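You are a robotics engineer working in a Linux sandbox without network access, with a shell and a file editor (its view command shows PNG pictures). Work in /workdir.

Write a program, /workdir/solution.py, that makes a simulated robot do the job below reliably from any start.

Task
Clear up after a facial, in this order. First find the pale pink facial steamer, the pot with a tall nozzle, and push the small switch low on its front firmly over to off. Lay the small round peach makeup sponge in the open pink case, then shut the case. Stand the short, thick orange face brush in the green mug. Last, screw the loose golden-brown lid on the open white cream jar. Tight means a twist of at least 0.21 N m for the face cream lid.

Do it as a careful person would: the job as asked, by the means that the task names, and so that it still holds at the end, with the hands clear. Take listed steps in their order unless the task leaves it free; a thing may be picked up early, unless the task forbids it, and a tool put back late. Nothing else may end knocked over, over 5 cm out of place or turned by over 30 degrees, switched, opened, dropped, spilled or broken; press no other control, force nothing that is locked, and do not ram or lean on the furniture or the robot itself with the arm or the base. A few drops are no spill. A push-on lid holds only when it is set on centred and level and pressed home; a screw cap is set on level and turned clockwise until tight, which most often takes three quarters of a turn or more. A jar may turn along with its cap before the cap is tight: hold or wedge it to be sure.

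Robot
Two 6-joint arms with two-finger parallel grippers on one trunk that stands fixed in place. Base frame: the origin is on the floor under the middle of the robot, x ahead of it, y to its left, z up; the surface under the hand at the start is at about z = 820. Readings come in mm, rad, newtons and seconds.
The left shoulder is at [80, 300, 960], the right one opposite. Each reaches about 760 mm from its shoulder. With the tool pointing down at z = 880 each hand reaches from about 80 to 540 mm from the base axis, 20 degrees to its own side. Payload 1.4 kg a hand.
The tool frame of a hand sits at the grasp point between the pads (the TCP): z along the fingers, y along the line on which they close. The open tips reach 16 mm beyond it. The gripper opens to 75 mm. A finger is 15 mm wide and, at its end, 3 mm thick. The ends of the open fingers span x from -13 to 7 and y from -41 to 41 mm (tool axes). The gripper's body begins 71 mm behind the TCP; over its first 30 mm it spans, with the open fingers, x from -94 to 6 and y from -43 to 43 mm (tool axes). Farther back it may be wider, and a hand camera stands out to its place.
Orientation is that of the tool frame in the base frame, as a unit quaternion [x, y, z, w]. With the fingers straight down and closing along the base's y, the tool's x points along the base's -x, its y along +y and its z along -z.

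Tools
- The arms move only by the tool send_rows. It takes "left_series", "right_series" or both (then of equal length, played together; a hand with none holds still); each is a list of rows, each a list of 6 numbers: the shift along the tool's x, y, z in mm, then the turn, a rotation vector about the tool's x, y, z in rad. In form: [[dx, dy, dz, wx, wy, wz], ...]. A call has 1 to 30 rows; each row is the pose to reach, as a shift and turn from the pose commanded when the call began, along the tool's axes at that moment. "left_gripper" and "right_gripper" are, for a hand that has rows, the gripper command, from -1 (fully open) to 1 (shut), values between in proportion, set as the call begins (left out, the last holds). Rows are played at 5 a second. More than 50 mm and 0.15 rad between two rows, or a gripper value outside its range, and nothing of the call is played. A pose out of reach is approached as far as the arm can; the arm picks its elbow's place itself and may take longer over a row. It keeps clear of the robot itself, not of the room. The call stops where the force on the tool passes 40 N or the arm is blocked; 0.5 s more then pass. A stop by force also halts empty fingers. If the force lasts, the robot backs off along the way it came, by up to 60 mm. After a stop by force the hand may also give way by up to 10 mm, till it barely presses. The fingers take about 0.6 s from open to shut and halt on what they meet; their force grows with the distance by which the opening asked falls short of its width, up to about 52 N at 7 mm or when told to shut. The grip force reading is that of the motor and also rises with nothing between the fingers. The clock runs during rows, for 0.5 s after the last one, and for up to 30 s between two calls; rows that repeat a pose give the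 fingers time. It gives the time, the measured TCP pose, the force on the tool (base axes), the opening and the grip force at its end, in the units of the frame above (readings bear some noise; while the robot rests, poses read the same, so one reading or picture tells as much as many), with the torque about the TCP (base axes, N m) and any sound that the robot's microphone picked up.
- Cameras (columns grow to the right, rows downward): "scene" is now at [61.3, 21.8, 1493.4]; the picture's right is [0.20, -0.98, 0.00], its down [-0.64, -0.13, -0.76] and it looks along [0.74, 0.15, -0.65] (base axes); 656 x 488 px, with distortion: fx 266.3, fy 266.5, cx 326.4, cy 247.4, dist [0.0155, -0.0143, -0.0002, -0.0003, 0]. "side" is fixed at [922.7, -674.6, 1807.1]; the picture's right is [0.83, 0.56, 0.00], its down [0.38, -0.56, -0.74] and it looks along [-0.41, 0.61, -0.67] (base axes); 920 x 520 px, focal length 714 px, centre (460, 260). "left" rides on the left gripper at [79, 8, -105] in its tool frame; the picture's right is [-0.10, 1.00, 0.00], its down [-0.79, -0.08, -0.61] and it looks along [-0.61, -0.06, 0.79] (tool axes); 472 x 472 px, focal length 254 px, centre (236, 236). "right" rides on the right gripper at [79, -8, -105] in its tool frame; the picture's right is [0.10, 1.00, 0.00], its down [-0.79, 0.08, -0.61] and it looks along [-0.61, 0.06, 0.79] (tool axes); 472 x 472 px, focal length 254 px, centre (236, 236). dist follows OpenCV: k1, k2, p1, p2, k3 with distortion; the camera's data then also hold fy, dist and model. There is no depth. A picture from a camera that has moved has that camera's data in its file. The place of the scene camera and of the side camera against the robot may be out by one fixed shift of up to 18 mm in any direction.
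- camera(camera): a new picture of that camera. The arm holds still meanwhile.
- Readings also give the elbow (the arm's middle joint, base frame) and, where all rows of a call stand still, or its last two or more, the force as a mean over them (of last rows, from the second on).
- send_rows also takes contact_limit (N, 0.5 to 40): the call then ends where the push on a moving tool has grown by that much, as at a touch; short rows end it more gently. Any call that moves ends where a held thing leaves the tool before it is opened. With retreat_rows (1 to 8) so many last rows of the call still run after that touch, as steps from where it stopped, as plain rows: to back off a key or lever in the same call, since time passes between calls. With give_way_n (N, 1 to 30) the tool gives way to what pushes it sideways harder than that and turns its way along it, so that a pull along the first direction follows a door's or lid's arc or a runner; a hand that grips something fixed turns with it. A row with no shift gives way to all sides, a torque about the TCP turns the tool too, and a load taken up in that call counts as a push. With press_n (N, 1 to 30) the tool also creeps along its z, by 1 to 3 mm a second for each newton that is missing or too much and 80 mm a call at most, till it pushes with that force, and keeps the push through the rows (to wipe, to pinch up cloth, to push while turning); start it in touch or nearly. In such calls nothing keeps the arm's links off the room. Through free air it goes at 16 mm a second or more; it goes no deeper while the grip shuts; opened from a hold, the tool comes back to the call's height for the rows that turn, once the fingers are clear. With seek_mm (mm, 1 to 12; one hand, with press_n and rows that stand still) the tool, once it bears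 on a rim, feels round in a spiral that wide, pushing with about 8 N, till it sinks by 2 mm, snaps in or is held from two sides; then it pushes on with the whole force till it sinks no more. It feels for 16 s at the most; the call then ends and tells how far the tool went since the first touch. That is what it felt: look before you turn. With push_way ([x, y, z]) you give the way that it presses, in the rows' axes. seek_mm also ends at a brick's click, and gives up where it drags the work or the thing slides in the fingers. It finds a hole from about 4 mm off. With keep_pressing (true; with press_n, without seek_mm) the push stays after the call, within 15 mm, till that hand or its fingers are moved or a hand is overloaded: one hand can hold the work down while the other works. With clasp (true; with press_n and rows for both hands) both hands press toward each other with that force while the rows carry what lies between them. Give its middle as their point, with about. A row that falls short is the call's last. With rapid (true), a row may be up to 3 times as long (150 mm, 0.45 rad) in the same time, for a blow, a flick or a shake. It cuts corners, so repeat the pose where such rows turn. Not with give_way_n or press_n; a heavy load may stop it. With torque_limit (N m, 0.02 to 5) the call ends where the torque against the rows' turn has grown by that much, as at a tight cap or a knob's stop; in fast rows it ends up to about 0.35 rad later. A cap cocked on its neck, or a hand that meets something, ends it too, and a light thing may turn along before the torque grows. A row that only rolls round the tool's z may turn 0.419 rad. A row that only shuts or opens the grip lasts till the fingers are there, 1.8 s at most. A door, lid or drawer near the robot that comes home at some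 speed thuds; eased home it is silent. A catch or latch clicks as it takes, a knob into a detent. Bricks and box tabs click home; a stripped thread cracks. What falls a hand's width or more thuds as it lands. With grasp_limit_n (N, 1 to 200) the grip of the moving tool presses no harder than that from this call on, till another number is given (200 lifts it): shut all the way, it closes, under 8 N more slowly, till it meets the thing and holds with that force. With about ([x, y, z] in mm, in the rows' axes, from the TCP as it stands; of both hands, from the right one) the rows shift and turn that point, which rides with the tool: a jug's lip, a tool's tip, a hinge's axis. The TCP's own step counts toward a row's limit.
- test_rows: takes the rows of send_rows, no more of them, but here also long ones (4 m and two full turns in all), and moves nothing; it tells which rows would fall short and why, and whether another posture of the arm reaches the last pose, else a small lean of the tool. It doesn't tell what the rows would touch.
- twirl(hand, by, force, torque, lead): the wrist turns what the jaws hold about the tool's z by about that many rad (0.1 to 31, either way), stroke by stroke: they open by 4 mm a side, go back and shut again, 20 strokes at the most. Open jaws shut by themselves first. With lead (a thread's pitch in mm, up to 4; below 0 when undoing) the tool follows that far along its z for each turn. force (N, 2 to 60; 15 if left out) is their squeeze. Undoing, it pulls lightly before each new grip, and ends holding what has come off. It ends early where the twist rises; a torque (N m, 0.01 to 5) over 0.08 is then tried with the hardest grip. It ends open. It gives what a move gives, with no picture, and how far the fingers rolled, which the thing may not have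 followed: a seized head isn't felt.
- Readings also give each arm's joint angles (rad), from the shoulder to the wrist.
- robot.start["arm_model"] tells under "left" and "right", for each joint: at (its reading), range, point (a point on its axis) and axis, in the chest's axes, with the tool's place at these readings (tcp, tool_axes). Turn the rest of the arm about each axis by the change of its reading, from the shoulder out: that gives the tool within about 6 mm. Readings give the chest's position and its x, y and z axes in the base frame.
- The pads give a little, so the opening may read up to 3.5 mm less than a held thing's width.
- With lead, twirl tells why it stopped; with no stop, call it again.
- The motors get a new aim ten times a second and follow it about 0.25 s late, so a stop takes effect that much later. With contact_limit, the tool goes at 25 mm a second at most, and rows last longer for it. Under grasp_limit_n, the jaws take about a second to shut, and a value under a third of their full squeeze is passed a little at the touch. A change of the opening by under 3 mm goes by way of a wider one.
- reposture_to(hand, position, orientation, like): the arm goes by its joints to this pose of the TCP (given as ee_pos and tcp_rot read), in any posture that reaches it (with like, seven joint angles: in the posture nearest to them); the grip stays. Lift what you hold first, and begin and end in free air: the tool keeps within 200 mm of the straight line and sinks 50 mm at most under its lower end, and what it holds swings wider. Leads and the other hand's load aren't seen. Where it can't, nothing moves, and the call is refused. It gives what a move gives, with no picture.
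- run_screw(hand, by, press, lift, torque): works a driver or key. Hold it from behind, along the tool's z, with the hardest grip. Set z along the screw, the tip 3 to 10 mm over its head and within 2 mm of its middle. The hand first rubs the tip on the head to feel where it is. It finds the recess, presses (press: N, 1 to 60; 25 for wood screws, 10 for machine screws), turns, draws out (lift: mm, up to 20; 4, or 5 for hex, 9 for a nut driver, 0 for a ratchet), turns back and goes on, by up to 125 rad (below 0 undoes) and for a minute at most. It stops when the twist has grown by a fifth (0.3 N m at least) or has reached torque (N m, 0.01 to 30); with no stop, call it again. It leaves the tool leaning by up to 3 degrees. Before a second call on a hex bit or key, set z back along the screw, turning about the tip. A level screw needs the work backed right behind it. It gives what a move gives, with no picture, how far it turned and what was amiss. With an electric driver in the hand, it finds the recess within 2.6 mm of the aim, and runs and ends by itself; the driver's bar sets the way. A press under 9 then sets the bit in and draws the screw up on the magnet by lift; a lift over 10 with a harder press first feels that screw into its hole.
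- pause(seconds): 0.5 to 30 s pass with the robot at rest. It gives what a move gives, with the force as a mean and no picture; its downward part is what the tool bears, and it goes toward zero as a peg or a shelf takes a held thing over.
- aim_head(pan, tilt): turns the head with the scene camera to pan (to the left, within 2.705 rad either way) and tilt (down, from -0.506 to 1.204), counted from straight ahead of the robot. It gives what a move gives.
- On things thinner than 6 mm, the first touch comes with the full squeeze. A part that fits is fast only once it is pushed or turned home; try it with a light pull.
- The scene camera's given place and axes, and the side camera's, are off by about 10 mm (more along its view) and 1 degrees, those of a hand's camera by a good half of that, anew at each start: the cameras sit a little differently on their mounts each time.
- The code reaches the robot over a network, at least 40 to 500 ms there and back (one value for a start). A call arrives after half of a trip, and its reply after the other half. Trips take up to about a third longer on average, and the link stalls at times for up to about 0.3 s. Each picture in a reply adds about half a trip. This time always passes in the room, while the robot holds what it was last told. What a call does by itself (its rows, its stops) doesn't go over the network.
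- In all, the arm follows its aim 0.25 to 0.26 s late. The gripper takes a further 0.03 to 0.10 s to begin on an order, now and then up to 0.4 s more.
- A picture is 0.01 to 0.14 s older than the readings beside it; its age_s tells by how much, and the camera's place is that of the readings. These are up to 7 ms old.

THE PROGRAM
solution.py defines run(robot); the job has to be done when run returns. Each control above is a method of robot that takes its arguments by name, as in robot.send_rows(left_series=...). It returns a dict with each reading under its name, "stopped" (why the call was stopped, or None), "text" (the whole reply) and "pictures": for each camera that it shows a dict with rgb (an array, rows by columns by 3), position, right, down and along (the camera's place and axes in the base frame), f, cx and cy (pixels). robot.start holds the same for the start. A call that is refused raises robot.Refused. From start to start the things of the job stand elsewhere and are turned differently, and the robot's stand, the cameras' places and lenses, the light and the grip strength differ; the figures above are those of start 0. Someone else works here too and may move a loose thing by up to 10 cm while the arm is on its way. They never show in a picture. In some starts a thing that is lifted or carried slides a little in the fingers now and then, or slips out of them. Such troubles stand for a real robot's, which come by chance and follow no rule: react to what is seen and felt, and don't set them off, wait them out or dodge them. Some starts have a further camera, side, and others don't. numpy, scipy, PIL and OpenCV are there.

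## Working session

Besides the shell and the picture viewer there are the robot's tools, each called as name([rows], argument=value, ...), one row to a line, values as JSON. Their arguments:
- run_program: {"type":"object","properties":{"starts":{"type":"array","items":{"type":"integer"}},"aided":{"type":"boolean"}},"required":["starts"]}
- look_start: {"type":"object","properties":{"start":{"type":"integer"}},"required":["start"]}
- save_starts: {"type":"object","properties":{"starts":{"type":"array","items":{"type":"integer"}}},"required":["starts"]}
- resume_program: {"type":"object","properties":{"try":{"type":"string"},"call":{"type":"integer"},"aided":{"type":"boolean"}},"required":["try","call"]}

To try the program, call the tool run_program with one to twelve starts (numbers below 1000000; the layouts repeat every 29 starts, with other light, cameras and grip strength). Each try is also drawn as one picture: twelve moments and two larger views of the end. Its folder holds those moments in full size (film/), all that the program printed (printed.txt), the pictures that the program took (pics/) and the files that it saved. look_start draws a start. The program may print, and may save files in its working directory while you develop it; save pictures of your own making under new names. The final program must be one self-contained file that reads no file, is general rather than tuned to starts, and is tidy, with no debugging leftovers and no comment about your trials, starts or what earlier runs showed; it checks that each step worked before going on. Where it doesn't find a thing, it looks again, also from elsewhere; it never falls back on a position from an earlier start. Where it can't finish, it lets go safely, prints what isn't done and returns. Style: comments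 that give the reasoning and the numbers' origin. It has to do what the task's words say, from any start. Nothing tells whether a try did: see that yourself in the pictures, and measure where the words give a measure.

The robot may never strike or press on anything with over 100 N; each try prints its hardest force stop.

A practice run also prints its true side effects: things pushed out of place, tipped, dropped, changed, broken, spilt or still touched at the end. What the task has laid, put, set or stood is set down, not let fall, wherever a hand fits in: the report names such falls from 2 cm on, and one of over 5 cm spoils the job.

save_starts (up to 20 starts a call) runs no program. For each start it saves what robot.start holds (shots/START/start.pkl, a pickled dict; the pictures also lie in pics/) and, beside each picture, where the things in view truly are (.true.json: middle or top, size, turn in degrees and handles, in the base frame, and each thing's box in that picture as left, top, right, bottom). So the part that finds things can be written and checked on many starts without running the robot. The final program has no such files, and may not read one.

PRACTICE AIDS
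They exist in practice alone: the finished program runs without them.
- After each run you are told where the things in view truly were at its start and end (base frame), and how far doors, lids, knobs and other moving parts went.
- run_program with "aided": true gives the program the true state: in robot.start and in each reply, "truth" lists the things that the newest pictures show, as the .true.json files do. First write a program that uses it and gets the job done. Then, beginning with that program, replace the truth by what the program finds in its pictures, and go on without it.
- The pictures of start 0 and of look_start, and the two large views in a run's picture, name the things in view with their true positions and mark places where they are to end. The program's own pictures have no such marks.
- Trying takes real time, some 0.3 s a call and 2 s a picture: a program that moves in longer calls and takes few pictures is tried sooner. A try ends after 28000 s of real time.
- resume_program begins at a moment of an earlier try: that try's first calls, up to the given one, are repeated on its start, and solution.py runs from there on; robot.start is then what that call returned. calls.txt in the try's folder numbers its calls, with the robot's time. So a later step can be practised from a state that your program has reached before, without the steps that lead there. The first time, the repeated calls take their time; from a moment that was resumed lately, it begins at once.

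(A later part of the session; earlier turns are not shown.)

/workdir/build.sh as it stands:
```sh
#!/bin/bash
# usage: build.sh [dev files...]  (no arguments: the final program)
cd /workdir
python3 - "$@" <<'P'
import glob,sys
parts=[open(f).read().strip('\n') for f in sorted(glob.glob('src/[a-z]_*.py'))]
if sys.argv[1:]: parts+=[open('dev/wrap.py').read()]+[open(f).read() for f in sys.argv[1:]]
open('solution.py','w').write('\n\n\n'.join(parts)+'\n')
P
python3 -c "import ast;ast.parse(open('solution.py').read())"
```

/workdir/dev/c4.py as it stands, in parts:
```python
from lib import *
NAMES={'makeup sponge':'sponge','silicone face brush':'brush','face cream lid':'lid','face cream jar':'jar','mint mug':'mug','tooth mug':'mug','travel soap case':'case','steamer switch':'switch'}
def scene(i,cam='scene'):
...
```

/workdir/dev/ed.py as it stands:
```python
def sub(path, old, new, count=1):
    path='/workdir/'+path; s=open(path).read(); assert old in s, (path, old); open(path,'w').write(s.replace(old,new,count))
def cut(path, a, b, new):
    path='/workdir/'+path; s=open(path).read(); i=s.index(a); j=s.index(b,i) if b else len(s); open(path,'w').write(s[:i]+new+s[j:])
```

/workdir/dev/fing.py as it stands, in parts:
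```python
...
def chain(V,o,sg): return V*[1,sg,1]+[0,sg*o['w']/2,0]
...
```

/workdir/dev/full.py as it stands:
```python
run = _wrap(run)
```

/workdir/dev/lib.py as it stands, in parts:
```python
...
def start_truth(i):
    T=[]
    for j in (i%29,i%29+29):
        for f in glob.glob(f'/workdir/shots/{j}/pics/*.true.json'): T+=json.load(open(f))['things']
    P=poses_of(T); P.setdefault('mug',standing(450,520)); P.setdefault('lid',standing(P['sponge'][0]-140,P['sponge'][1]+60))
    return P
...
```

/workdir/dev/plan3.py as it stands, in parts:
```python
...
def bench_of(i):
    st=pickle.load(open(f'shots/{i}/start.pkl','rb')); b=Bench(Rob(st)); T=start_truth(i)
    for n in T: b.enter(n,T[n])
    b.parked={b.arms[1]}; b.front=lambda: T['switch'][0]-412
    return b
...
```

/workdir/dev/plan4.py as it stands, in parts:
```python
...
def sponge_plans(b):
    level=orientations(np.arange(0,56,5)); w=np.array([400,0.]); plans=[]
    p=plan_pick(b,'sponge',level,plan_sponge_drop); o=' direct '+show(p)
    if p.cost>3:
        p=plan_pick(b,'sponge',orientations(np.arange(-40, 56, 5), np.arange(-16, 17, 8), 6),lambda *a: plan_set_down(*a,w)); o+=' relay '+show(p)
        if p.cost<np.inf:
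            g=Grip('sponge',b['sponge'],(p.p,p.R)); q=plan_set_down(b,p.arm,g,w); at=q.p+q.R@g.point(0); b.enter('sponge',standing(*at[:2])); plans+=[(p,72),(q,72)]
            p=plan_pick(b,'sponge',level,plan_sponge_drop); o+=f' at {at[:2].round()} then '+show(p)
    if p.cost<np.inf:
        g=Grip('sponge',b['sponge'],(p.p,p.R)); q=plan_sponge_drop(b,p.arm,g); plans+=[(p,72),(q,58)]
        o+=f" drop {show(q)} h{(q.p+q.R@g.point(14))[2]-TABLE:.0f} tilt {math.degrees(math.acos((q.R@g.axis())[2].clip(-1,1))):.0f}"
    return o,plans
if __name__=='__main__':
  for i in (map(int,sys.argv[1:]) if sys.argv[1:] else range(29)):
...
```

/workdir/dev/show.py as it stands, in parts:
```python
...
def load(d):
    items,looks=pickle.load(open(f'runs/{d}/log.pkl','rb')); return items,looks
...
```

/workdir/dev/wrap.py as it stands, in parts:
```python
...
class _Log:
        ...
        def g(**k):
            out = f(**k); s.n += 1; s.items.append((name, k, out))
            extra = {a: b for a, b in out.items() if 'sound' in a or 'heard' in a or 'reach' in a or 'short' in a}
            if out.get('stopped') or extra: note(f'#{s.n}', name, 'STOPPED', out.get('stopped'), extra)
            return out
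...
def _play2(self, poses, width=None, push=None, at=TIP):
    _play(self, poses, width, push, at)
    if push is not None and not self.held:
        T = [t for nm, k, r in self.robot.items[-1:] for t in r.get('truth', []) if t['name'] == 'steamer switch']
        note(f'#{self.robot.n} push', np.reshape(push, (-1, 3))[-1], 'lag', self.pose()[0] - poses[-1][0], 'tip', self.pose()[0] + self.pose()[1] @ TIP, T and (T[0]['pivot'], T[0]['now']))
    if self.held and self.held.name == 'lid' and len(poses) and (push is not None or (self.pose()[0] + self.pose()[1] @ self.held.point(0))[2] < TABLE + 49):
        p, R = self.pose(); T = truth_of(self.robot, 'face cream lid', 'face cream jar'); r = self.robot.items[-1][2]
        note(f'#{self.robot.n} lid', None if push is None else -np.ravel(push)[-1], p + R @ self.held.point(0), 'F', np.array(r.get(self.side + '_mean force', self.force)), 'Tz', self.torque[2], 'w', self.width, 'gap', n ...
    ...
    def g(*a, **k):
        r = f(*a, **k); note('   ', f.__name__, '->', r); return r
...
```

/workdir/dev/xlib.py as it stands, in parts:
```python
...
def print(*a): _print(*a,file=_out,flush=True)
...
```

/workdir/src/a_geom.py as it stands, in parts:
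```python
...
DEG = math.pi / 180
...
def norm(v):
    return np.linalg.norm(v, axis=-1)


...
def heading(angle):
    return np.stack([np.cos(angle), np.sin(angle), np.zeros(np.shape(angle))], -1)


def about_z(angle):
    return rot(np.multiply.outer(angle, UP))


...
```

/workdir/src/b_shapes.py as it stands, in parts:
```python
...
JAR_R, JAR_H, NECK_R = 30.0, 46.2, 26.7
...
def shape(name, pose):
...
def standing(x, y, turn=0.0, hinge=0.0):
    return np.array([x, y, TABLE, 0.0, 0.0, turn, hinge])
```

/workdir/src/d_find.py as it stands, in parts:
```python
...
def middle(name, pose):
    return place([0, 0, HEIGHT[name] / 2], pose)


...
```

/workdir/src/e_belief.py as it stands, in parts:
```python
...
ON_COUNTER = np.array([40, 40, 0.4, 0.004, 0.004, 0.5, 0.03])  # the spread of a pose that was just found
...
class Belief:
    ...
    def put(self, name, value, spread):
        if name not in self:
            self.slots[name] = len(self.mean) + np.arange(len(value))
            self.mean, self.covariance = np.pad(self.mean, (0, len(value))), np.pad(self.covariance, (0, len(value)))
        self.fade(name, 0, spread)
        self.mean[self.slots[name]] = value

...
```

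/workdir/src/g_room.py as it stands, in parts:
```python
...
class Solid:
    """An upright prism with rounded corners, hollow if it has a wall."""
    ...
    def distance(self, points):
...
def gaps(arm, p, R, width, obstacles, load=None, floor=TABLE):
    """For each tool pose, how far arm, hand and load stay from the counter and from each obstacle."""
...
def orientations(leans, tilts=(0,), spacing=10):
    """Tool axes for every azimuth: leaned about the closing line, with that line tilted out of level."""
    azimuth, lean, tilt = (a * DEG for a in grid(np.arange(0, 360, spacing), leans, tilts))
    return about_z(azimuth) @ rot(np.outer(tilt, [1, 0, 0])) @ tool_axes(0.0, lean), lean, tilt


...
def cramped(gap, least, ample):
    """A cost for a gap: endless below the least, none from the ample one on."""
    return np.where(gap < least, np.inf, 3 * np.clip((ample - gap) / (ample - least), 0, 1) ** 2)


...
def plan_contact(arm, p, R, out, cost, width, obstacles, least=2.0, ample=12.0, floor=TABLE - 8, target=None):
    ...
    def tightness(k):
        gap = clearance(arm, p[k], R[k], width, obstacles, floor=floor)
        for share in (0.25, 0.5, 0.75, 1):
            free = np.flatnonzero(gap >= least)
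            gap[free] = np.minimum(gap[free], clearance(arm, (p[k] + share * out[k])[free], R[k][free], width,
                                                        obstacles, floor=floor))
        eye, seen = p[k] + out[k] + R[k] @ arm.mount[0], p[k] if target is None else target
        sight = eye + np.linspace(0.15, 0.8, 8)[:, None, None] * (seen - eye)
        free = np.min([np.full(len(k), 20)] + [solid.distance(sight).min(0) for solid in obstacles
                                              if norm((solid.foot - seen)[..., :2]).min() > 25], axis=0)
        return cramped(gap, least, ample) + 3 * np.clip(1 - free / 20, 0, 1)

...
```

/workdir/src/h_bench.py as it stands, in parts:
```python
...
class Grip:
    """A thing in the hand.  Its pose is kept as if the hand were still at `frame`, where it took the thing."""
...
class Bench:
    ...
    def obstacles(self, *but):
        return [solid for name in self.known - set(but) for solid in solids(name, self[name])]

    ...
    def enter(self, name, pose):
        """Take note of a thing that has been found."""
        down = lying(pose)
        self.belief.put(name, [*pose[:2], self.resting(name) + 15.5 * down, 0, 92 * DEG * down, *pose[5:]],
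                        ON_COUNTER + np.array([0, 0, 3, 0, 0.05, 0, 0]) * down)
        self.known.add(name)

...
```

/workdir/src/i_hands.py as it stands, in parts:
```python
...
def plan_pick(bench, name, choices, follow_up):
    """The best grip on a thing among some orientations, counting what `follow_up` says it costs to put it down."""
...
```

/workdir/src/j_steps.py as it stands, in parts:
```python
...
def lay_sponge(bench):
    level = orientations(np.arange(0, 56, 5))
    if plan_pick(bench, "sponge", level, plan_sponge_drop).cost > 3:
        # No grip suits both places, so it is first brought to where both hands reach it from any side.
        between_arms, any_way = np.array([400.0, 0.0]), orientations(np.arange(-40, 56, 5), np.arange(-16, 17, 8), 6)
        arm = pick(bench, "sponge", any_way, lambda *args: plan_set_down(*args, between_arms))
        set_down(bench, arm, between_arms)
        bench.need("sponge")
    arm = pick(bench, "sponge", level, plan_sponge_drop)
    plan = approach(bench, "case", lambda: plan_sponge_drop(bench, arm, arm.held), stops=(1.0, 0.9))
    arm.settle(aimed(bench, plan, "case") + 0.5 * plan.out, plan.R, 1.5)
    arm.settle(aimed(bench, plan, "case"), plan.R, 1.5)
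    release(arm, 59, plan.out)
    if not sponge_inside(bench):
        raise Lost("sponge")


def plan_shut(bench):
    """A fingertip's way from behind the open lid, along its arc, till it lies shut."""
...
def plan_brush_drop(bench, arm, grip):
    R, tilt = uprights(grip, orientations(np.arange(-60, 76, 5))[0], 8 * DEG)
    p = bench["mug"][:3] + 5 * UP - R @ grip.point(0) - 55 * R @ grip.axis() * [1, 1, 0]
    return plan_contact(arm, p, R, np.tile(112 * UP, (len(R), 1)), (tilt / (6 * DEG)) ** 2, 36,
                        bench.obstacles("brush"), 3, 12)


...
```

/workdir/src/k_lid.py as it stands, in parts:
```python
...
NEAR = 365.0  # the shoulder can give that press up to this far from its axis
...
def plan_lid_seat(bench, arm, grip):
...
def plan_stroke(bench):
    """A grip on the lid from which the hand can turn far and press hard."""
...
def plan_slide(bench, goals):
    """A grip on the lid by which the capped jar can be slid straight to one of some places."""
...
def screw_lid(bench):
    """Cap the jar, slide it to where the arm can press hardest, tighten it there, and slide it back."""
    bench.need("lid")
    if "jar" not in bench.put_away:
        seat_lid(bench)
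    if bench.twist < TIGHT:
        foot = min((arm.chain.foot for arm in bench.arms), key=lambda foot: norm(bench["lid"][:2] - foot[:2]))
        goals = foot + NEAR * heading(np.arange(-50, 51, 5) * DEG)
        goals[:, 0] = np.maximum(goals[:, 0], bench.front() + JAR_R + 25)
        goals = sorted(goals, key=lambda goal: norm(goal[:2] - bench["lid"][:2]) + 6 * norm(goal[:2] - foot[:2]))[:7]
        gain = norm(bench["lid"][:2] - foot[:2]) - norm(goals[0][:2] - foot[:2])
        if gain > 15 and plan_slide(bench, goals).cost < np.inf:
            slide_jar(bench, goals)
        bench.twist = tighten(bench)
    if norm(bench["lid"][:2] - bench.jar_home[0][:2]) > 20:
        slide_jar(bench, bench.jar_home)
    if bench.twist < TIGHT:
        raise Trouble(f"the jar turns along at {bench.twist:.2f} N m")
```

```bash
cd /workdir && python3 - <<'P'
import sys; sys.path.insert(0,'dev')
from ed import *
sub('src/j_steps.py','plan_sponge_drop).cost > 3:','plan_sponge_drop).cost > 4.5:')
sub('dev/plan4.py','p.cost>3','p.cost>4.5')
sub('src/k_lid.py','''        goals = sorted(goals, key=lambda goal: norm(goal[:2] - bench["lid"][:2]) + 6 * norm(goal[:2] - foot[:2]))[:7]
''','''        cost = norm(goals[:, :2] - bench["lid"][:2]) + 6 * norm(goals[:, :2] - foot[:2])
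        goals = goals[np.argsort(cost)[:7 + 3 * bench.tries]]
''')
P
cat > dev/plan6.py <<'P'
from plan4 import *
MINE=('makeup sponge','silicone face brush','face cream','tooth mug','mint mug','travel soap','steamer','facial steamer')
_all={}
for j in range(58):
    sw=start_truth(j)['switch'][:2]
    for f in glob.glob(f'/workdir/shots/{j}/pics/*.true.json'):
        for t in json.load(open(f))['things']:
            if 'centre' in t and 'size' in t and not t['name'].startswith(MINE) and t['centre'][2]>815 and t['centre'][2]<1050:
                c=np.array(t['centre'],float); c[:2]-=sw; _all[(t['name'],round(c[1]/30))]=(c,t['size'],t.get('yaw',0))
def clutter(b):
    sw=b['switch'][:2]
    return [(n,Solid(np.array([*(c[:2]+sw),c[2]-s[2]/2]),about_z(y*DEG),[s[0]/2,s[1]/2],2,s[2])) for (n,_),(c,s,y) in _all.items()]
def worst(b,plans,C):
    w=(99,'')
    for p,width in plans:
        P=np.array([p.p,p.p+.5*p.out,p.p+p.out]+[p.p+s for s in (p.sequel if isinstance(p.sequel,list) else [])]); g=gaps(p.arm,P,np.tile(p.R,(len(P),1,1)),width,[s for n,s in C])[:,1:].min(0)
        w=min(w,(round(g.min()),C[g.argmin()][0]))
    return w if w[0]<20 else ''
if __name__=='__main__':
  seed=int(sys.argv[1]); rng=np.random.default_rng(seed)
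  if not seed: print(sorted((n,c.round().tolist(),s) for (n,_),(c,s,y) in _all.items() if c[0]<40))
  for i in (map(int,sys.argv[2:]) if sys.argv[2:] else range(29)):
    b=bench_of(i); t=time.time(); C=clutter(b); o=f'{i:2d}'
    if seed:
        n=rng.choice(['sponge','case','case','brush','mug','lid','jar'])
        while 1:
            q=b[n].copy(); q[:3]+=rng.uniform(30,100)*heading(rng.uniform(0,6.3)); pts=np.vstack(shape(n,q))
            if q[0]>b.front()+50 and min(s.distance(pts).min() for s in b.obstacles(n)+[s for _,s in C])>10: break
        b.enter(n,q); o+=f' {n}{q[:2].round()}'
    s,plans=sponge_plans(b); o+=f" sp {max([p.cost for p,_ in plans]) if len(plans) in(2,4) and s[-3:]!='INF' else np.inf:.1f}{'R'*('relay' in s)}{worst(b,plans,C)}"
    b.known.discard('sponge'); p=plan_shut(b); o+=f' shut {p.cost:.1f}'+(str(worst(b,[(p,0)],C)) if p.cost<np.inf else '')
    b.belief.put('case',np.append(b['case'][:6],0),ON_COUNTER)
    p=plan_pick(b,'brush',orientations(np.arange(0,51,5)),plan_brush_drop); o+=f' br {p.cost:.1f}'
    if p.cost<np.inf: o+=str(worst(b,[(p,50),(plan_brush_drop(b,p.arm,Grip('brush',b['brush'],(p.p,p.R))),36)],C))
    b.known.discard('brush')
    p=plan_pick(b,'lid',orientations(np.arange(0,51,5)),plan_lid_seat); o+=f' lid {p.cost:.1f}'
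    if p.cost<np.inf: o+=str(worst(b,[(p,75),(plan_lid_seat(b,p.arm,Grip('lid',b['lid'],(p.p,p.R))),70)],C))
    b.known.discard('jar'); b.put_away.add('jar'); b.enter('lid',b['jar'])
    foot = min((arm.chain.foot for arm in b.arms), key=lambda foot: norm(b["lid"][:2] - foot[:2]))
    goals = foot + NEAR * heading(np.arange(-50, 51, 5) * DEG); goals[:, 0] = np.maximum(goals[:, 0], b.front() + JAR_R + 25)
    goals=goals[np.argsort(norm(goals[:, :2] - b["lid"][:2]) + 6 * norm(goals[:, :2] - foot[:2]))[:7]]
    if norm(b["lid"][:2] - foot[:2]) - norm(goals[0][:2] - foot[:2])>15:
        p=plan_slide(b,goals); o+=f' slide {p.cost:.1f}'
        if p.cost<np.inf: home=b['lid'][:3]; b.enter('lid',standing(*p.sequel[:2])); o+=f' back {plan_slide(b,[home]).cost:.1f}'
    o+=f' r{norm(b["lid"][:2] - foot[:2]):.0f} stroke {plan_stroke(b).cost:.1f}'
    print(o,flush=True)
P
(python3 dev/plan6.py 0 > v/p0.txt 2>&1 &) ; python3 dev/plan6.py 1 > v/p1.txt 2>&1; sleep 20; cat v/p0.txt; cat v/p1.txt
```

```text
[('comb', [38.0, 145.0, 822.0], [120.0, 36.0, 5.0]), ('electric toothbrush', [-308.0, -545.0, 840.0], [29.0, 29.0, 243.0]), ('electric toothbrush', [-298.0, -660.0, 840.0], [29.0, 29.0, 243.0]), ('folded glasses', [-77.0, 255.0, 841.0], [138.0, 50.0, 41.0]), ('hand soap bottle', [-207.0, -715.0, 886.0], [64.0, 64.0, 132.0]), ('jade bangle', [28.0, 275.0, 825.0], [76.0, 78.0, 11.0]), ('mouthwash bottle', [-277.0, -615.0, 904.0], [60.0, 60.0, 168.0]), ('mouthwash cap', [-277.0, -615.0, 982.0], [38.0, 38.0, 18.0]), ('nail polish bottle', [-77.0, -365.0, 837.0], [29.0, 27.0, 35.0]), ('nail polish cap', [-77.0, -365.0, 858.0], [15.0, 15.0, 60.0]), ('toothbrush', [-277.0, -816.0, 827.0], [182.0, 13.0, 15.0]), ('water jug', [-45.0, 421.0, 895.0], [136.0, 99.0, 150.0]), ('wax pot', [-37.0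, -537.0, 864.0], [152.0, 94.0, 89.0])]
 0 sp 0.2 shut 1.2 br 0.5 lid 0.1 r378 stroke 7.6
 1 sp 8.7R shut 1.1 br 0.5 lid 0.2 slide 0.6 back 0.6 r392 stroke 7.9
 2 sp 0.8 shut 1.0 br 0.5 lid 0.1 slide 0.3 back 0.3 r365 stroke 7.3
 3 sp 0.7 shut 1.1 br 0.5 lid 0.1 slide 0.5 back 0.5 r365 stroke 7.3
 4 sp 0.1 shut 1.1 br 0.4 lid 0.2 slide 0.7 back 0.7 r365 stroke 7.3
 5 sp 0.3 shut 1.1 br 0.4 lid 0.2 r360 stroke 7.2
 6 sp 0.2 shut 1.1 br 0.4 lid 0.3 slide 1.6 back 1.6 r365 stroke 7.3
 7 sp 0.3 shut 1.3 br 0.4 lid 0.1 slide 0.8 back 0.8 r365 stroke 7.3
 8 sp 0.6 shut 1.1 br 0.6 lid 0.1 slide 0.2 back 0.2 r365 stroke 7.3
 9 sp 0.3 shut 1.7 br 0.5 lid 0.1 slide 0.6 back 0.6 r365 stroke 7.3
10 sp 2.9 shut 1.0 br 0.5 lid 0.1 slide 0.6 back 0.6 r365 stroke 7.3
11 sp 2.9 shut 0.8 br 0.4 lid 0.2 slide 1.2 back 1.2 r365 stroke 7.3
12 sp 1.8 shut 1.1 br 0.4 lid 0.1 r316 stroke 6.3
13 sp 0.7 shut 0.7 br 0.5 lid 0.1 slide 0.4 back 0.4 r365 stroke 7.3
14 sp 0.5 shut 0.8 br 0.3 lid 0.4 slide 1.7 back 1.7 r365 stroke 7.3
15 sp 0.3 shut 1.8 br 0.5 lid 0.7 slide 2.1 back 2.1 r365 stroke 7.3
16 sp 0.6 shut 1.4 br 0.5 lid 0.1 r351 stroke 7.0
17 sp 0.4 shut 1.7 br 0.4 lid 0.5 slide 1.8 back 1.8 r365 stroke 7.3
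18 sp 0.6 shut 1.9 br 0.4 lid 0.5 slide 1.5 back 2.0 r365 stroke 7.3
19 sp 0.6 shut 1.6 br 0.4 lid 0.1 r331 stroke 6.6
20 sp 1.9 shut 1.0 br 0.4 lid 0.6 slide 2.1 back 2.1 r365 stroke 7.3
21 sp 1.7 shut 2.0 br 0.6 lid 0.1 slide 0.3 back 0.3 r365 stroke 7.3
22 sp 4.1 shut 1.1 br 0.4 lid 0.1 slide 0.2 back 0.2 r365 stroke 7.3
23 sp 1.5 shut 0.7 br 0.5 lid 0.5 slide 1.9 back 1.9 r365 stroke 7.3
24 sp 3.2 shut 0.7 br 0.5 lid 0.1 r358 stroke 7.2
25 sp 0.3 shut 1.0 br 0.6 lid 1.9 slide 1.8 back 2.0 r365 stroke 7.3
26 sp 0.2 shut 1.0 br 0.4 lid 0.1 r319 stroke 6.4
27 sp 3.6R shut 0.7 br 0.9 lid 0.1 r295 stroke 5.9
28 sp 3.1R shut 1.1 br 0.5 lid 0.2 slide 1.1 back 1.1 r365 stroke 7.3
 0 brush[568. 334.] sp 0.2 shut 1.2 br 0.5 lid 0.1 r378 stroke 7.6
 1 brush[592. 282.] sp 8.7R shut 1.1 br 0.5 lid 0.2 slide 0.6 back 0.6 r392 stroke 7.9
 2 jar[375. 289.] sp 0.8 shut 1.0 br 0.5 lid 0.1 r315 stroke 6.3
 3 case[ 519. -190.] sp 1.0 shut 1.1 br 0.5 lid 0.1 slide 0.5 back 0.5 r365 stroke 7.3
 4 jar[432. 232.] sp 0.1 shut 1.1 br 0.4 lid 0.1 r378 stroke 7.6
 5 lid[442. 220.] sp 0.3 shut 1.1 br 0.4 lid 0.1 r360 stroke 7.2
 6 sponge[578. 102.] sp 1.3 shut 1.1 br 0.4 lid 0.3 slide 1.6 back 1.6 r365 stroke 7.3
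 7 brush[519. 338.] sp 0.3 shut 1.3 br 0.4 lid 0.1 slide 0.8 back 0.8 r365 stroke 7.3
 8 lid[442. 119.] sp 0.4 shut 1.1 br 0.6 lid 0.1 slide 0.2 back 0.2 r365 stroke 7.3
 9 jar[491. 255.] sp 0.3 shut 1.7 br 0.5 lid 0.1 slide 0.7 back 0.7 r365 stroke 7.3
10 case[ 513. -118.] sp 3.1 shut 1.0 br 0.5 lid 0.1 slide 0.6 back 0.6 r365 stroke 7.3
11 jar[546. 155.] sp 2.9 shut 0.8 br 0.4 lid 0.3 slide 1.5 back 1.5 r365 stroke 7.3
12 case[ 622. -139.] sp 3.0 shut 1.2 br 0.4 lid 0.1 r316 stroke 6.3
13 mug[404. 506.] sp 0.7 shut 0.7 br 0.5 lid 0.1 slide 0.4 back 0.4 r365 stroke 7.3
14 case[ 452. -219.] sp 0.5(11, 'electric toothbrush') shut 0.9 br 0.3 lid 0.4 slide 1.7 back 1.7 r365 stroke 7.3
15 sponge[605. 151.] sp 1.2 shut 1.8 br 0.5 lid 0.7 slide 2.1 back 2.1 r365 stroke 7.3
16 case[ 479. -148.] sp 0.6 shut 0.9 br 0.5 lid 0.1 r351 stroke 7.0
17 lid[435.  10.] sp 0.3 shut 1.7 br 0.4 lid 0.5 slide 1.8 back 1.8 r365 stroke 7.3
18 lid[485.  49.] sp 0.6 shut 1.9 br 0.4 lid 0.6 slide 1.5 back 2.0 r365 stroke 7.3
19 lid[508. 111.] sp 0.6 shut 1.6 br 0.4 lid 0.1 r331 stroke 6.6
20 case[ 501. -208.] sp 4.1 shut 1.0 br 0.4 lid 0.6 slide 2.1 back 2.1 r365 stroke 7.3
21 lid[452.  66.] sp 1.6 shut 2.0 br 0.6 lid 0.1 slide 0.3 back 0.3 r365 stroke 7.3
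22 case[ 561. -102.] sp 3.7 shut 1.0 br 0.4 lid 0.1 slide 0.2 back 0.2 r365 stroke 7.3
23 lid[430.  94.] sp 1.5 shut 0.7 br 0.5 lid 0.5 slide 1.9 back 1.9 r365 stroke 7.3
24 case[417. -52.] sp 3.3 shut 0.7 br 0.5 lid 0.1 r358 stroke 7.2
25 jar[508. 244.] sp 0.3 shut 1.0 br 0.6 lid 0.2 slide 0.9 back 0.9 r365 stroke 7.3
26 case[460. -28.] sp 0.4 shut 1.1 br 0.4 lid 0.1 r319 stroke 6.4
27 case[471.  53.] sp 1.4 shut 0.7 br 0.9 lid 0.2 r295 stroke 5.9
28 mug[493. 553.] sp 3.1R shut 1.1 br 0.5 lid 0.2 slide 1.1 back 1.1 r365 stroke 7.3
```

```bash
cd /workdir && python3 - <<'P'
import sys; sys.path.insert(0,'dev')
from ed import *
cut('src/g_room.py','        eye, seen = p[k] + out[k]','        return cramped(gap, least, ample) + 3','''        # A thing does not hide itself, but a look into the case can be barred by its lid, 40 mm from its middle.
        seen, own = (p[k], 45) if target is None else (target, 25)
        eye = p[k] + out[k] + R[k] @ arm.mount[0]
        sight = eye + np.linspace(0.15, 0.8, 8)[:, None, None] * (seen - eye)
        free = np.min([np.full(len(k), 20)] + [solid.distance(sight).min(0) for solid in obstacles
                                              if norm((solid.foot - seen)[..., :2]).min() > own], axis=0)
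''')
P
./build.sh dev/full.py; python3 dev/plan4.py 10 11 24 1
```

```text
10 case [ 464. -162.] 139 direct 1.1r l35 r3 drop 0.6r l18 r31 h20 tilt 17 shut 1.0r l34 r-42 2s
11 case [ 371. -161.] 52 direct 1.1r l35 r-3 drop 0.8r l18 r-65 h20 tilt 17 shut 0.8l l31 r-59 4s
24 case [372.  31.] 20 direct 0.4l l30 r-3 drop 0.3l l18 r-29 h19 tilt 12 shut 0.7l l31 r45 1s
 1 case [ 669. -133.] 63 direct INF relay 2.3l l50 r-25 at [455. -90.] then 5.7r l30 r2 drop 5.4r l41 r-33 h47 tilt 30 shut 1.1r l43 r33 6s
```

run_program(starts=[1,10,27,28,22,12], aided=true)

```text
start 1: the program ran to its end; ended at 426 s after 253 calls; force stops 1, the hardest at 40 N; side effects: none; picture: runs/022_start1/film.png
truly, at the start (base frame, mm): steamer switch middle [776.0, 115.0, 836.0], turned to 9.0 degrees (shut -9.0, open 9.0); makeup sponge middle [660.0, -20.0, 834.0]; travel soap case top [669.0, -133.0, 823.0], turned 63.0 degrees; travel soap case lid middle [633.0, -114.0, 892.0], turned to 100.0 degrees (shut 0.0, open 140.0); silicone face brush middle [629.0, 193.0, 879.0], turned -152.0 degrees; face cream jar middle [473.0, 139.0, 843.0], turned -84.0 degrees; tooth mug middle [451.0, 370.0, 869.0], turned -99.0 degrees; electric toothbrush middle [469.0, -430.0, 840.0], turned -90.0 degrees; mouthwash bottle middle [500.0, -500.0, 904.0], turned -90.0 degrees; electric toothbrush middle [479.0, -545.0, 840.0], turned -90.0 degrees; nail polish cap middle [700.0, -250.0, 858.0], turned -90.0 degrees; nail polish bottle middle [700.0, -250.0, 837.0], turned -90.0 degrees; middle bench drawer middle [610.0, -201.0, 669.0], slid to 0.0 (shut 0.0, open 400.0); travel soap case middle [669.0, -133.0, 838.0], turned 63.0 degrees; face cream lid middle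 [520.0, 40.0, 826.0], turned -90.0 degrees; hand soap bottle middle [570.0, -600.0, 886.0], turned -90.0 degrees
truly, at the end (base frame, mm): steamer switch middle [786.0, 127.0, 836.0], turned to -9.0 degrees (shut -9.0, open 9.0); makeup sponge middle [671.0, -130.0, 838.0]; travel soap case top [674.0, -135.0, 823.0], turned 62.0 degrees; travel soap case lid middle [674.0, -135.0, 859.0], turned to -0.0 degrees (shut 0.0, open 140.0); silicone face brush middle [453.0, 385.0, 883.0], turned -132.0 degrees; face cream jar middle [469.0, 137.0, 843.0], turned -111.0 degrees; face cream lid middle [469.0, 137.0, 864.0], turned 66.0 degrees; tooth mug middle [451.0, 370.0, 869.0], turned -99.0 degrees; folded glasses middle [700.0, 370.0, 841.0], turned -85.0 degrees; left bench drawer middle [610.0, 346.0, 669.0], slid to 0.0 (shut 0.0, open 400.0); travel soap case middle [674.0, -135.0, 838.0], turned 62.0 degrees; comb middle [815.0, 260.0, 822.0], turned -82.0 degrees; mouthwash bottle middle [500.0, -500.0, 904.0], turned -90.0 degrees; facial steamer middle [874.0, 115.0, 927.0], turned -94.0 degrees; jade bangle middle [805.0, 390.0, 825.0], turned -90.0 degrees; middle bench drawer middle [610.0, -201.0, 669.0], slid to 0.0 (shut 0.0, open 400.0)
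truly, parts that move: steamer switch turns from -9 (shut) to 9 (open) degrees: 9 at the start, -9 to 9 on the way, -9 at the end; travel soap case lid turns from 0 (shut) to 140 (open) degrees: 100 at the start, -0 to 100 on the way, -0 at the end; middle bench drawer slides from 0 (shut) to 400 (open) mm: 0 at the start, 0 to 0 on the way, 0 at the end; left bench drawer slides from 0 (shut) to 400 (open) mm: 0 at the start, 0 to 0 on the way, 0 at the end; UV start key slides from 0 (shut) to 3 (open) mm: -0 at the start, -0 to -0 on the way, -0 at the end; steamer nozzle turns from 0 (shut) to 45 (open) degrees: -0 at the start, -0 to -0 on the way, -0 at the end; UV steriliser lid turns from 0 (shut) to 100 (open) degrees: -0 at the start, -0 to -0 on the way, -0 at the end; toothbrush key slides from 0 (shut) to 3 (open) mm: 0.3 at the start, 0.3 to 0.3 on the way, 0.3 at the end
! 30 stopped in row 4 (left hand): the force on the too
! 54 the switch did not click over
All done.

start 10: the program ran to its end; ended at 385 s after 202 calls; force stops 0; side effects: none; picture: runs/022_start10/film.png
truly, at the start (base frame, mm): steamer switch middle [726.0, 115.0, 836.0], turned to 9.0 degrees (shut -9.0, open 9.0); makeup sponge middle [610.0, -20.0, 834.0]; travel soap case top [464.0, -162.0, 823.0], turned 140.0 degrees; travel soap case lid middle [438.0, -193.0, 892.0], turned to 100.0 degrees (shut 0.0, open 140.0); silicone face brush middle [606.0, 203.0, 879.0], turned -67.0 degrees; mint mug top [527.0, 525.0, 824.0], turned -98.0 degrees; face cream jar middle [480.0, 249.0, 843.0], turned -70.0 degrees; electric toothbrush middle [419.0, -430.0, 840.0], turned -90.0 degrees; travel soap case middle [464.0, -162.0, 838.0], turned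 140.0 degrees; mouthwash bottle middle [450.0, -500.0, 904.0], turned -90.0 degrees; mouthwash cap middle [450.0, -500.0, 982.0], turned -90.0 degrees; tooth mug middle [525.0, 510.0, 869.0], turned -98.0 degrees; folded glasses middle [650.0, 370.0, 841.0], turned -85.0 degrees; nail polish cap middle [650.0, -250.0, 858.0], turned -90.0 degrees; nail polish bottle middle [650.0, -250.0, 837.0], turned -90.0 degrees; electric toothbrush middle [429.0, -545.0, 840.0], turned -90.0 degrees
truly, at the end (base frame, mm): steamer switch middle [726.0, 115.0, 836.0], turned to -9.0 degrees (shut -9.0, open 9.0); makeup sponge middle [464.0, -161.0, 838.0]; travel soap case top [466.0, -161.0, 823.0], turned 140.0 degrees; travel soap case lid middle [466.0, -160.0, 859.0], turned to -0.0 degrees (shut 0.0, open 140.0); silicone face brush middle [524.0, 524.0, 883.0], turned -37.0 degrees; mint mug top [527.0, 525.0, 824.0], turned -98.0 degrees; face cream jar middle [479.0, 251.0, 843.0], turned -88.0 degrees; face cream lid middle [479.0, 251.0, 864.0], turned 91.0 degrees; folded glasses middle [650.0, 370.0, 841.0], turned -85.0 degrees; left bench drawer middle [560.0, 346.0, 669.0], slid to 0.0 (shut 0.0, open 400.0); tooth mug middle [525.0, 510.0, 869.0], turned -98.0 degrees; comb middle [765.0, 260.0, 822.0], turned -82.0 degrees; jade bangle middle [755.0, 390.0, 825.0], turned -90.0 degrees; water jug middle [682.0, 536.0, 895.0], turned -120.0 degrees; UV start key middle [842.0, 255.0, 865.0], slid to -0.0 (shut 0.0, open 3.0); mouthwash cap middle [450.0, -500.0, 982.0], turned -90.0 degrees
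truly, parts that move: steamer switch turns from -9 (shut) to 9 (open) degrees: 9 at the start, -9 to 9 on the way, -9 at the end; travel soap case lid turns from 0 (shut) to 140 (open) degrees: 100 at the start, -0 to 100 on the way, -0 at the end; middle bench drawer slides from 0 (shut) to 400 (open) mm: 0 at the start, 0 to 0 on the way, 0 at the end; left bench drawer slides from 0 (shut) to 400 (open) mm: 0 at the start, 0 to 0 on the way, 0 at the end; ultrasonic start key slides from 0 (shut) to 3 (open) mm: -0 at the start, -0 to -0 on the way, -0 at the end; UV start key slides from 0 (shut) to 3 (open) mm: -0 at the start, -0 to -0 on the way, -0 at the end; steamer nozzle turns from 0 (shut) to 45 (open) degrees: -0 at the start, -0 to -0 on the way, -0 at the end; UV steriliser lid turns from 0 (shut) to 100 (open) degrees: -0 at the start, -0 to -0 on the way, -0 at the end
All done.

start 27: the program ran to its end; ended at 369 s after 173 calls; force stops 0; side effects: none; picture: runs/022_start27/film.png
truly, at the start (base frame, mm): steamer switch middle [726.0, 215.0, 836.0], turned to 9.0 degrees (shut -9.0, open 9.0); makeup sponge middle [610.0, 80.0, 834.0]; travel soap case top [514.0, 30.0, 823.0], turned 7.0 degrees; travel soap case lid middle [509.0, 70.0, 892.0], turned to 100.0 degrees (shut 0.0, open 140.0); silicone face brush middle [498.0, 463.0, 879.0], turned -21.0 degrees; face cream jar middle [351.0, 251.0, 843.0], turned 11.0 degrees; electric toothbrush middle [419.0, -330.0, 840.0], turned -90.0 degrees; mouthwash bottle middle [450.0, -400.0, 904.0], turned -90.0 degrees; mouthwash cap middle [450.0, -400.0, 982.0], turned -90.0 degrees; electric toothbrush middle [429.0, -445.0, 840.0], turned -90.0 degrees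; face cream lid middle [470.0, 140.0, 826.0], turned -90.0 degrees; hand soap bottle middle [520.0, -500.0, 886.0], turned -90.0 degrees; hand soap pump middle [509.0, -500.0, 975.0], slid to -0.0 (shut 0.0, open 12.0); tooth mug middle [471.0, 560.0, 869.0], turned -159.0 degrees; nail polish cap middle [650.0, -150.0, 858.0], turned -90.0 degrees; nail polish bottle middle [650.0, -150.0, 837.0], turned -90.0 degrees
truly, at the end (base frame, mm): steamer switch middle [726.0, 215.0, 836.0], turned to -9.0 degrees (shut -9.0, open 9.0); makeup sponge middle [519.0, 25.0, 838.0]; travel soap case top [516.0, 26.0, 823.0], turned 7.0 degrees; travel soap case lid middle [516.0, 26.0, 859.0], turned to -0.0 degrees (shut 0.0, open 140.0); silicone face brush middle [484.0, 566.0, 883.0], turned -71.0 degrees; face cream jar middle [356.0, 248.0, 843.0], turned -8.0 degrees; face cream lid middle [356.0, 248.0, 864.0], turned 81.0 degrees; travel soap case middle [516.0, 26.0, 838.0], turned 7.0 degrees; tooth mug middle [471.0, 560.0, 869.0], turned -159.0 degrees; folded glasses middle [650.0, 470.0, 841.0], turned -85.0 degrees; left bench drawer middle [560.0, 446.0, 669.0], slid to 0.0 (shut 0.0, open 400.0); mouthwash cap middle [450.0, -400.0, 982.0], turned -90.0 degrees; mouthwash bottle middle [450.0, -400.0, 904.0], turned -90.0 degrees; toothbrush middle [450.0, -601.0, 827.0], turned -90.0 degrees; comb middle [765.0, 360.0, 822.0], turned -82.0 degrees; hand soap pump middle [509.0, -500.0, 975.0], slid to -0.0 (shut 0.0, open 12.0)
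truly, parts that move: steamer switch turns from -9 (shut) to 9 (open) degrees: 9 at the start, -9 to 9 on the way, -9 at the end; travel soap case lid turns from 0 (shut) to 140 (open) degrees: 100 at the start, -0 to 100 on the way, -0 at the end; hand soap pump slides from 0 (shut) to 12 (open) mm: -0 at the start, -0 to -0 on the way, -0 at the end; left bench drawer slides from 0 (shut) to 400 (open) mm: 0 at the start, 0 to 0 on the way, 0 at the end; steamer nozzle turns from 0 (shut) to 45 (open) degrees: -0 at the start, -0 to -0 on the way, -0 at the end; middle bench drawer slides from 0 (shut) to 400 (open) mm: 0 at the start, 0 to 0 on the way, 0 at the end; UV start key slides from 0 (shut) to 3 (open) mm: -0 at the start, -0 to -0 on the way, -0 at the end; ultrasonic start key slides from 0 (shut) to 3 (open) mm: -0 at the start, -0 to -0 on the way, -0 at the end
All done.

start 28: the program ran to its end; ended at 383 s after 206 calls; force stops 0; side effects: none; picture: runs/022_start28/film.png
truly, at the start (base frame, mm): steamer switch middle [776.0, 165.0, 836.0], turned to 9.0 degrees (shut -9.0, open 9.0); makeup sponge middle [660.0, 30.0, 834.0]; travel soap case top [610.0, -125.0, 823.0], turned 28.0 degrees; travel soap case lid middle [591.0, -89.0, 892.0], turned to 100.0 degrees (shut 0.0, open 140.0); silicone face brush middle [447.0, 343.0, 879.0], turned 53.0 degrees; face cream jar middle [525.0, 229.0, 843.0], turned 145.0 degrees; electric toothbrush middle [469.0, -380.0, 840.0], turned -90.0 degrees; mouthwash bottle middle [500.0, -450.0, 904.0], turned -90.0 degrees; mouthwash cap middle [500.0, -450.0, 982.0], turned -90.0 degrees; electric toothbrush middle [479.0, -495.0, 840.0], turned -90.0 degrees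; travel soap case middle [610.0, -125.0, 838.0], turned 28.0 degrees; hand soap bottle middle [570.0, -550.0, 886.0], turned -90.0 degrees; face cream lid middle [520.0, 90.0, 826.0], turned -90.0 degrees; hand soap pump middle [559.0, -550.0, 975.0], slid to -0.0 (shut 0.0, open 12.0); tooth mug middle [546.0, 518.0, 869.0], turned 99.0 degrees; nail polish cap middle [700.0, -200.0, 858.0], turned -90.0 degrees
truly, at the end (base frame, mm): steamer switch middle [776.0, 165.0, 836.0], turned to -9.0 degrees (shut -9.0, open 9.0); makeup sponge middle [628.0, -139.0, 838.0]; travel soap case top [622.0, -142.0, 823.0], turned 31.0 degrees; travel soap case lid middle [622.0, -143.0, 859.0], turned to -0.0 degrees (shut 0.0, open 140.0); silicone face brush middle [551.0, 503.0, 883.0], turned 85.0 degrees; face cream jar middle [523.0, 226.0, 843.0], turned 124.0 degrees; face cream lid middle [523.0, 226.0, 864.0], turned 80.0 degrees; folded glasses middle [700.0, 420.0, 841.0], turned -85.0 degrees; tooth mug middle [546.0, 518.0, 869.0], turned 99.0 degrees; left bench drawer middle [610.0, 396.0, 669.0], slid to 0.0 (shut 0.0, open 400.0); comb middle [815.0, 310.0, 822.0], turned -82.0 degrees; jade bangle middle [805.0, 440.0, 825.0], turned -90.0 degrees; facial steamer middle [864.0, 160.0, 927.0], turned -90.0 degrees; UV start key middle [892.0, 305.0, 865.0], slid to -0.0 (shut 0.0, open 3.0); travel soap case middle [622.0, -142.0, 838.0], turned 31.0 degrees; steamer nozzle middle [906.0, 160.0, 1056.0], turned to -0.0 degrees (shut 0.0, open 45.0)
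truly, parts that move: steamer switch turns from -9 (shut) to 9 (open) degrees: 9 at the start, -9 to 9 on the way, -9 at the end; travel soap case lid turns from 0 (shut) to 140 (open) degrees: 100 at the start, -0 to 100.2 on the way, -0 at the end; hand soap pump slides from 0 (shut) to 12 (open) mm: -0 at the start, -0 to -0 on the way, -0 at the end; middle bench drawer slides from 0 (shut) to 400 (open) mm: 0 at the start, 0 to 0 on the way, 0 at the end; left bench drawer slides from 0 (shut) to 400 (open) mm: 0 at the start, 0 to 0 on the way, 0 at the end; steamer nozzle turns from 0 (shut) to 45 (open) degrees: -0 at the start, -0 to -0 on the way, -0 at the end; UV start key slides from 0 (shut) to 3 (open) mm: -0 at the start, -0 to -0 on the way, -0 at the end; ultrasonic start key slides from 0 (shut) to 3 (open) mm: -0 at the start, -0 to -0 on the way, -0 at the end
All done.

start 22: the program ran to its end; ended at 441 s after 211 calls; force stops 0; side effects: none; picture: runs/022_start22/film.png
truly, at the start (base frame, mm): steamer switch middle [726.0, 165.0, 836.0], turned to 9.0 degrees (shut -9.0, open 9.0); makeup sponge middle [610.0, 30.0, 834.0]; travel soap case top [589.0, -67.0, 823.0], turned 154.0 degrees; travel soap case lid middle [571.0, -103.0, 892.0], turned to 100.0 degrees (shut 0.0, open 140.0); silicone face brush middle [475.0, 311.0, 879.0], turned -158.0 degrees; face cream jar middle [421.0, 180.0, 843.0], turned -120.0 degrees; electric toothbrush middle [419.0, -380.0, 840.0], turned -90.0 degrees; mouthwash bottle middle [450.0, -450.0, 904.0], turned -90.0 degrees; tooth mug middle [419.0, 480.0, 869.0], turned 16.0 degrees; mouthwash cap middle [450.0, -450.0, 982.0], turned -90.0 degrees; electric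 toothbrush middle [429.0, -495.0, 840.0], turned -90.0 degrees; face cream lid middle [470.0, 90.0, 826.0], turned -90.0 degrees; nail polish cap middle [650.0, -200.0, 858.0], turned -90.0 degrees; folded glasses middle [650.0, 420.0, 841.0], turned -85.0 degrees; nail polish bottle middle [650.0, -200.0, 837.0], turned -90.0 degrees; left bench drawer middle [560.0, 396.0, 669.0], slid to 0.0 (shut 0.0, open 400.0)
truly, at the end (base frame, mm): steamer switch middle [726.0, 165.0, 836.0], turned to -9.0 degrees (shut -9.0, open 9.0); makeup sponge middle [601.0, -55.0, 838.0]; travel soap case top [598.0, -49.0, 823.0], turned 156.0 degrees; travel soap case lid middle [599.0, -49.0, 859.0], turned to -0.0 degrees (shut 0.0, open 140.0); silicone face brush middle [403.0, 474.0, 883.0], turned -138.0 degrees; mint mug top [404.0, 476.0, 824.0], turned 15.0 degrees; face cream jar middle [424.0, 176.0, 843.0], turned -146.0 degrees; face cream lid middle [424.0, 176.0, 864.0], turned 80.0 degrees; tooth mug middle [419.0, 480.0, 869.0], turned 15.0 degrees; travel soap case middle [598.0, -49.0, 838.0], turned 156.0 degrees; folded glasses middle [650.0, 420.0, 841.0], turned -85.0 degrees; left bench drawer middle [560.0, 396.0, 669.0], slid to 0.0 (shut 0.0, open 400.0); comb middle [765.0, 310.0, 822.0], turned -82.0 degrees; mouthwash cap middle [450.0, -450.0, 982.0], turned -90.0 degrees; mouthwash bottle middle [450.0, -450.0, 904.0], turned -90.0 degrees; facial steamer middle [814.0, 160.0, 927.0], turned -90.0 degrees
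truly, parts that move: steamer switch turns from -9 (shut) to 9 (open) degrees: 9 at the start, -9 to 9 on the way, -9 at the end; travel soap case lid turns from 0 (shut) to 140 (open) degrees: 100 at the start, -0 to 100 on the way, -0 at the end; left bench drawer slides from 0 (shut) to 400 (open) mm: 0 at the start, 0 to 0 on the way, 0 at the end; middle bench drawer slides from 0 (shut) to 400 (open) mm: 0 at the start, 0 to 0 on the way, 0 at the end; hand soap pump slides from 0 (shut) to 12 (open) mm: -0 at the start, -0 to -0 on the way, -0 at the end; steamer nozzle turns from 0 (shut) to 45 (open) degrees: -0 at the start, -0 to -0 on the way, -0 at the end; UV start key slides from 0 (shut) to 3 (open) mm: -0 at the start, -0 to -0 on the way, -0 at the end
! 69 the hand met something
All done.

start 12: the program ran to its end; ended at 267 s after 154 calls; force stops 0; side effects: none; picture: runs/022_start12/film.png
truly, at the start (base frame, mm): steamer switch middle [726.0, 165.0, 836.0], turned to 9.0 degrees (shut -9.0, open 9.0); makeup sponge middle [610.0, 30.0, 834.0]; travel soap case top [531.0, -162.0, 823.0], turned -169.0 degrees; travel soap case lid middle [539.0, -202.0, 892.0], turned to 100.0 degrees (shut 0.0, open 140.0); silicone face brush middle [423.0, 325.0, 879.0], turned -156.0 degrees; mint mug top [471.0, 447.0, 824.0], turned -18.0 degrees; face cream jar middle [357.0, 193.0, 843.0], turned 44.0 degrees; electric toothbrush middle [419.0, -380.0, 840.0], turned -90.0 degrees; mouthwash bottle middle [450.0, -450.0, 904.0], turned -90.0 degrees; tooth mug middle [486.0, 442.0, 869.0], turned -18.0 degrees; mouthwash cap middle [450.0, -450.0, 982.0], turned -90.0 degrees; travel soap case middle [531.0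, -162.0, 838.0], turned -169.0 degrees; electric toothbrush middle [429.0, -495.0, 840.0], turned -90.0 degrees; face cream lid middle [470.0, 90.0, 826.0], turned -90.0 degrees; nail polish cap middle [650.0, -200.0, 858.0], turned -90.0 degrees; folded glasses middle [650.0, 420.0, 841.0], turned -85.0 degrees
truly, at the end (base frame, mm): steamer switch middle [726.0, 165.0, 836.0], turned to -9.0 degrees (shut -9.0, open 9.0); makeup sponge middle [531.0, -164.0, 838.0]; travel soap case top [531.0, -160.0, 823.0], turned -169.0 degrees; travel soap case lid middle [531.0, -160.0, 859.0], turned to -0.0 degrees (shut 0.0, open 140.0); silicone face brush middle [470.0, 447.0, 883.0], turned -126.0 degrees; face cream jar middle [363.0, 187.0, 843.0], turned 7.0 degrees; face cream lid middle [363.0, 187.0, 864.0], turned 65.0 degrees; tooth mug middle [486.0, 442.0, 869.0], turned -18.0 degrees; folded glasses middle [650.0, 420.0, 841.0], turned -85.0 degrees; left bench drawer middle [560.0, 396.0, 669.0], slid to 0.0 (shut 0.0, open 400.0); mouthwash cap middle [450.0, -450.0, 982.0], turned -90.0 degrees; travel soap case middle [531.0, -160.0, 838.0], turned -169.0 degrees; mouthwash bottle middle [450.0, -450.0, 904.0], turned -90.0 degrees; hand soap pump middle [509.0, -550.0, 975.0], slid to -0.0 (shut 0.0, open 12.0); toothbrush middle [450.0, -651.0, 827.0], turned -90.0 degrees
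truly, parts that move: steamer switch turns from -9 (shut) to 9 (open) degrees: 9 at the start, -9 to 9 on the way, -9 at the end; travel soap case lid turns from 0 (shut) to 140 (open) degrees: 100 at the start, -0 to 100 on the way, -0 at the end; hand soap pump slides from 0 (shut) to 12 (open) mm: -0 at the start, -0 to -0 on the way, -0 at the end; left bench drawer slides from 0 (shut) to 400 (open) mm: 0 at the start, 0 to 0 on the way, 0 at the end; middle bench drawer slides from 0 (shut) to 400 (open) mm: 0 at the start, 0 to 0 on the way, 0 at the end; UV start key slides from 0 (shut) to 3 (open) mm: -0 at the start, -0 to -0 on the way, -0 at the end; steamer nozzle turns from 0 (shut) to 45 (open) degrees: -0 at the start, -0 to -0 on the way, -0 at the end; toothbrush key slides from 0 (shut) to 3 (open) mm: 0.3 at the start, 0.3 to 0.3 on the way, 0.3 at the end
All done.
```

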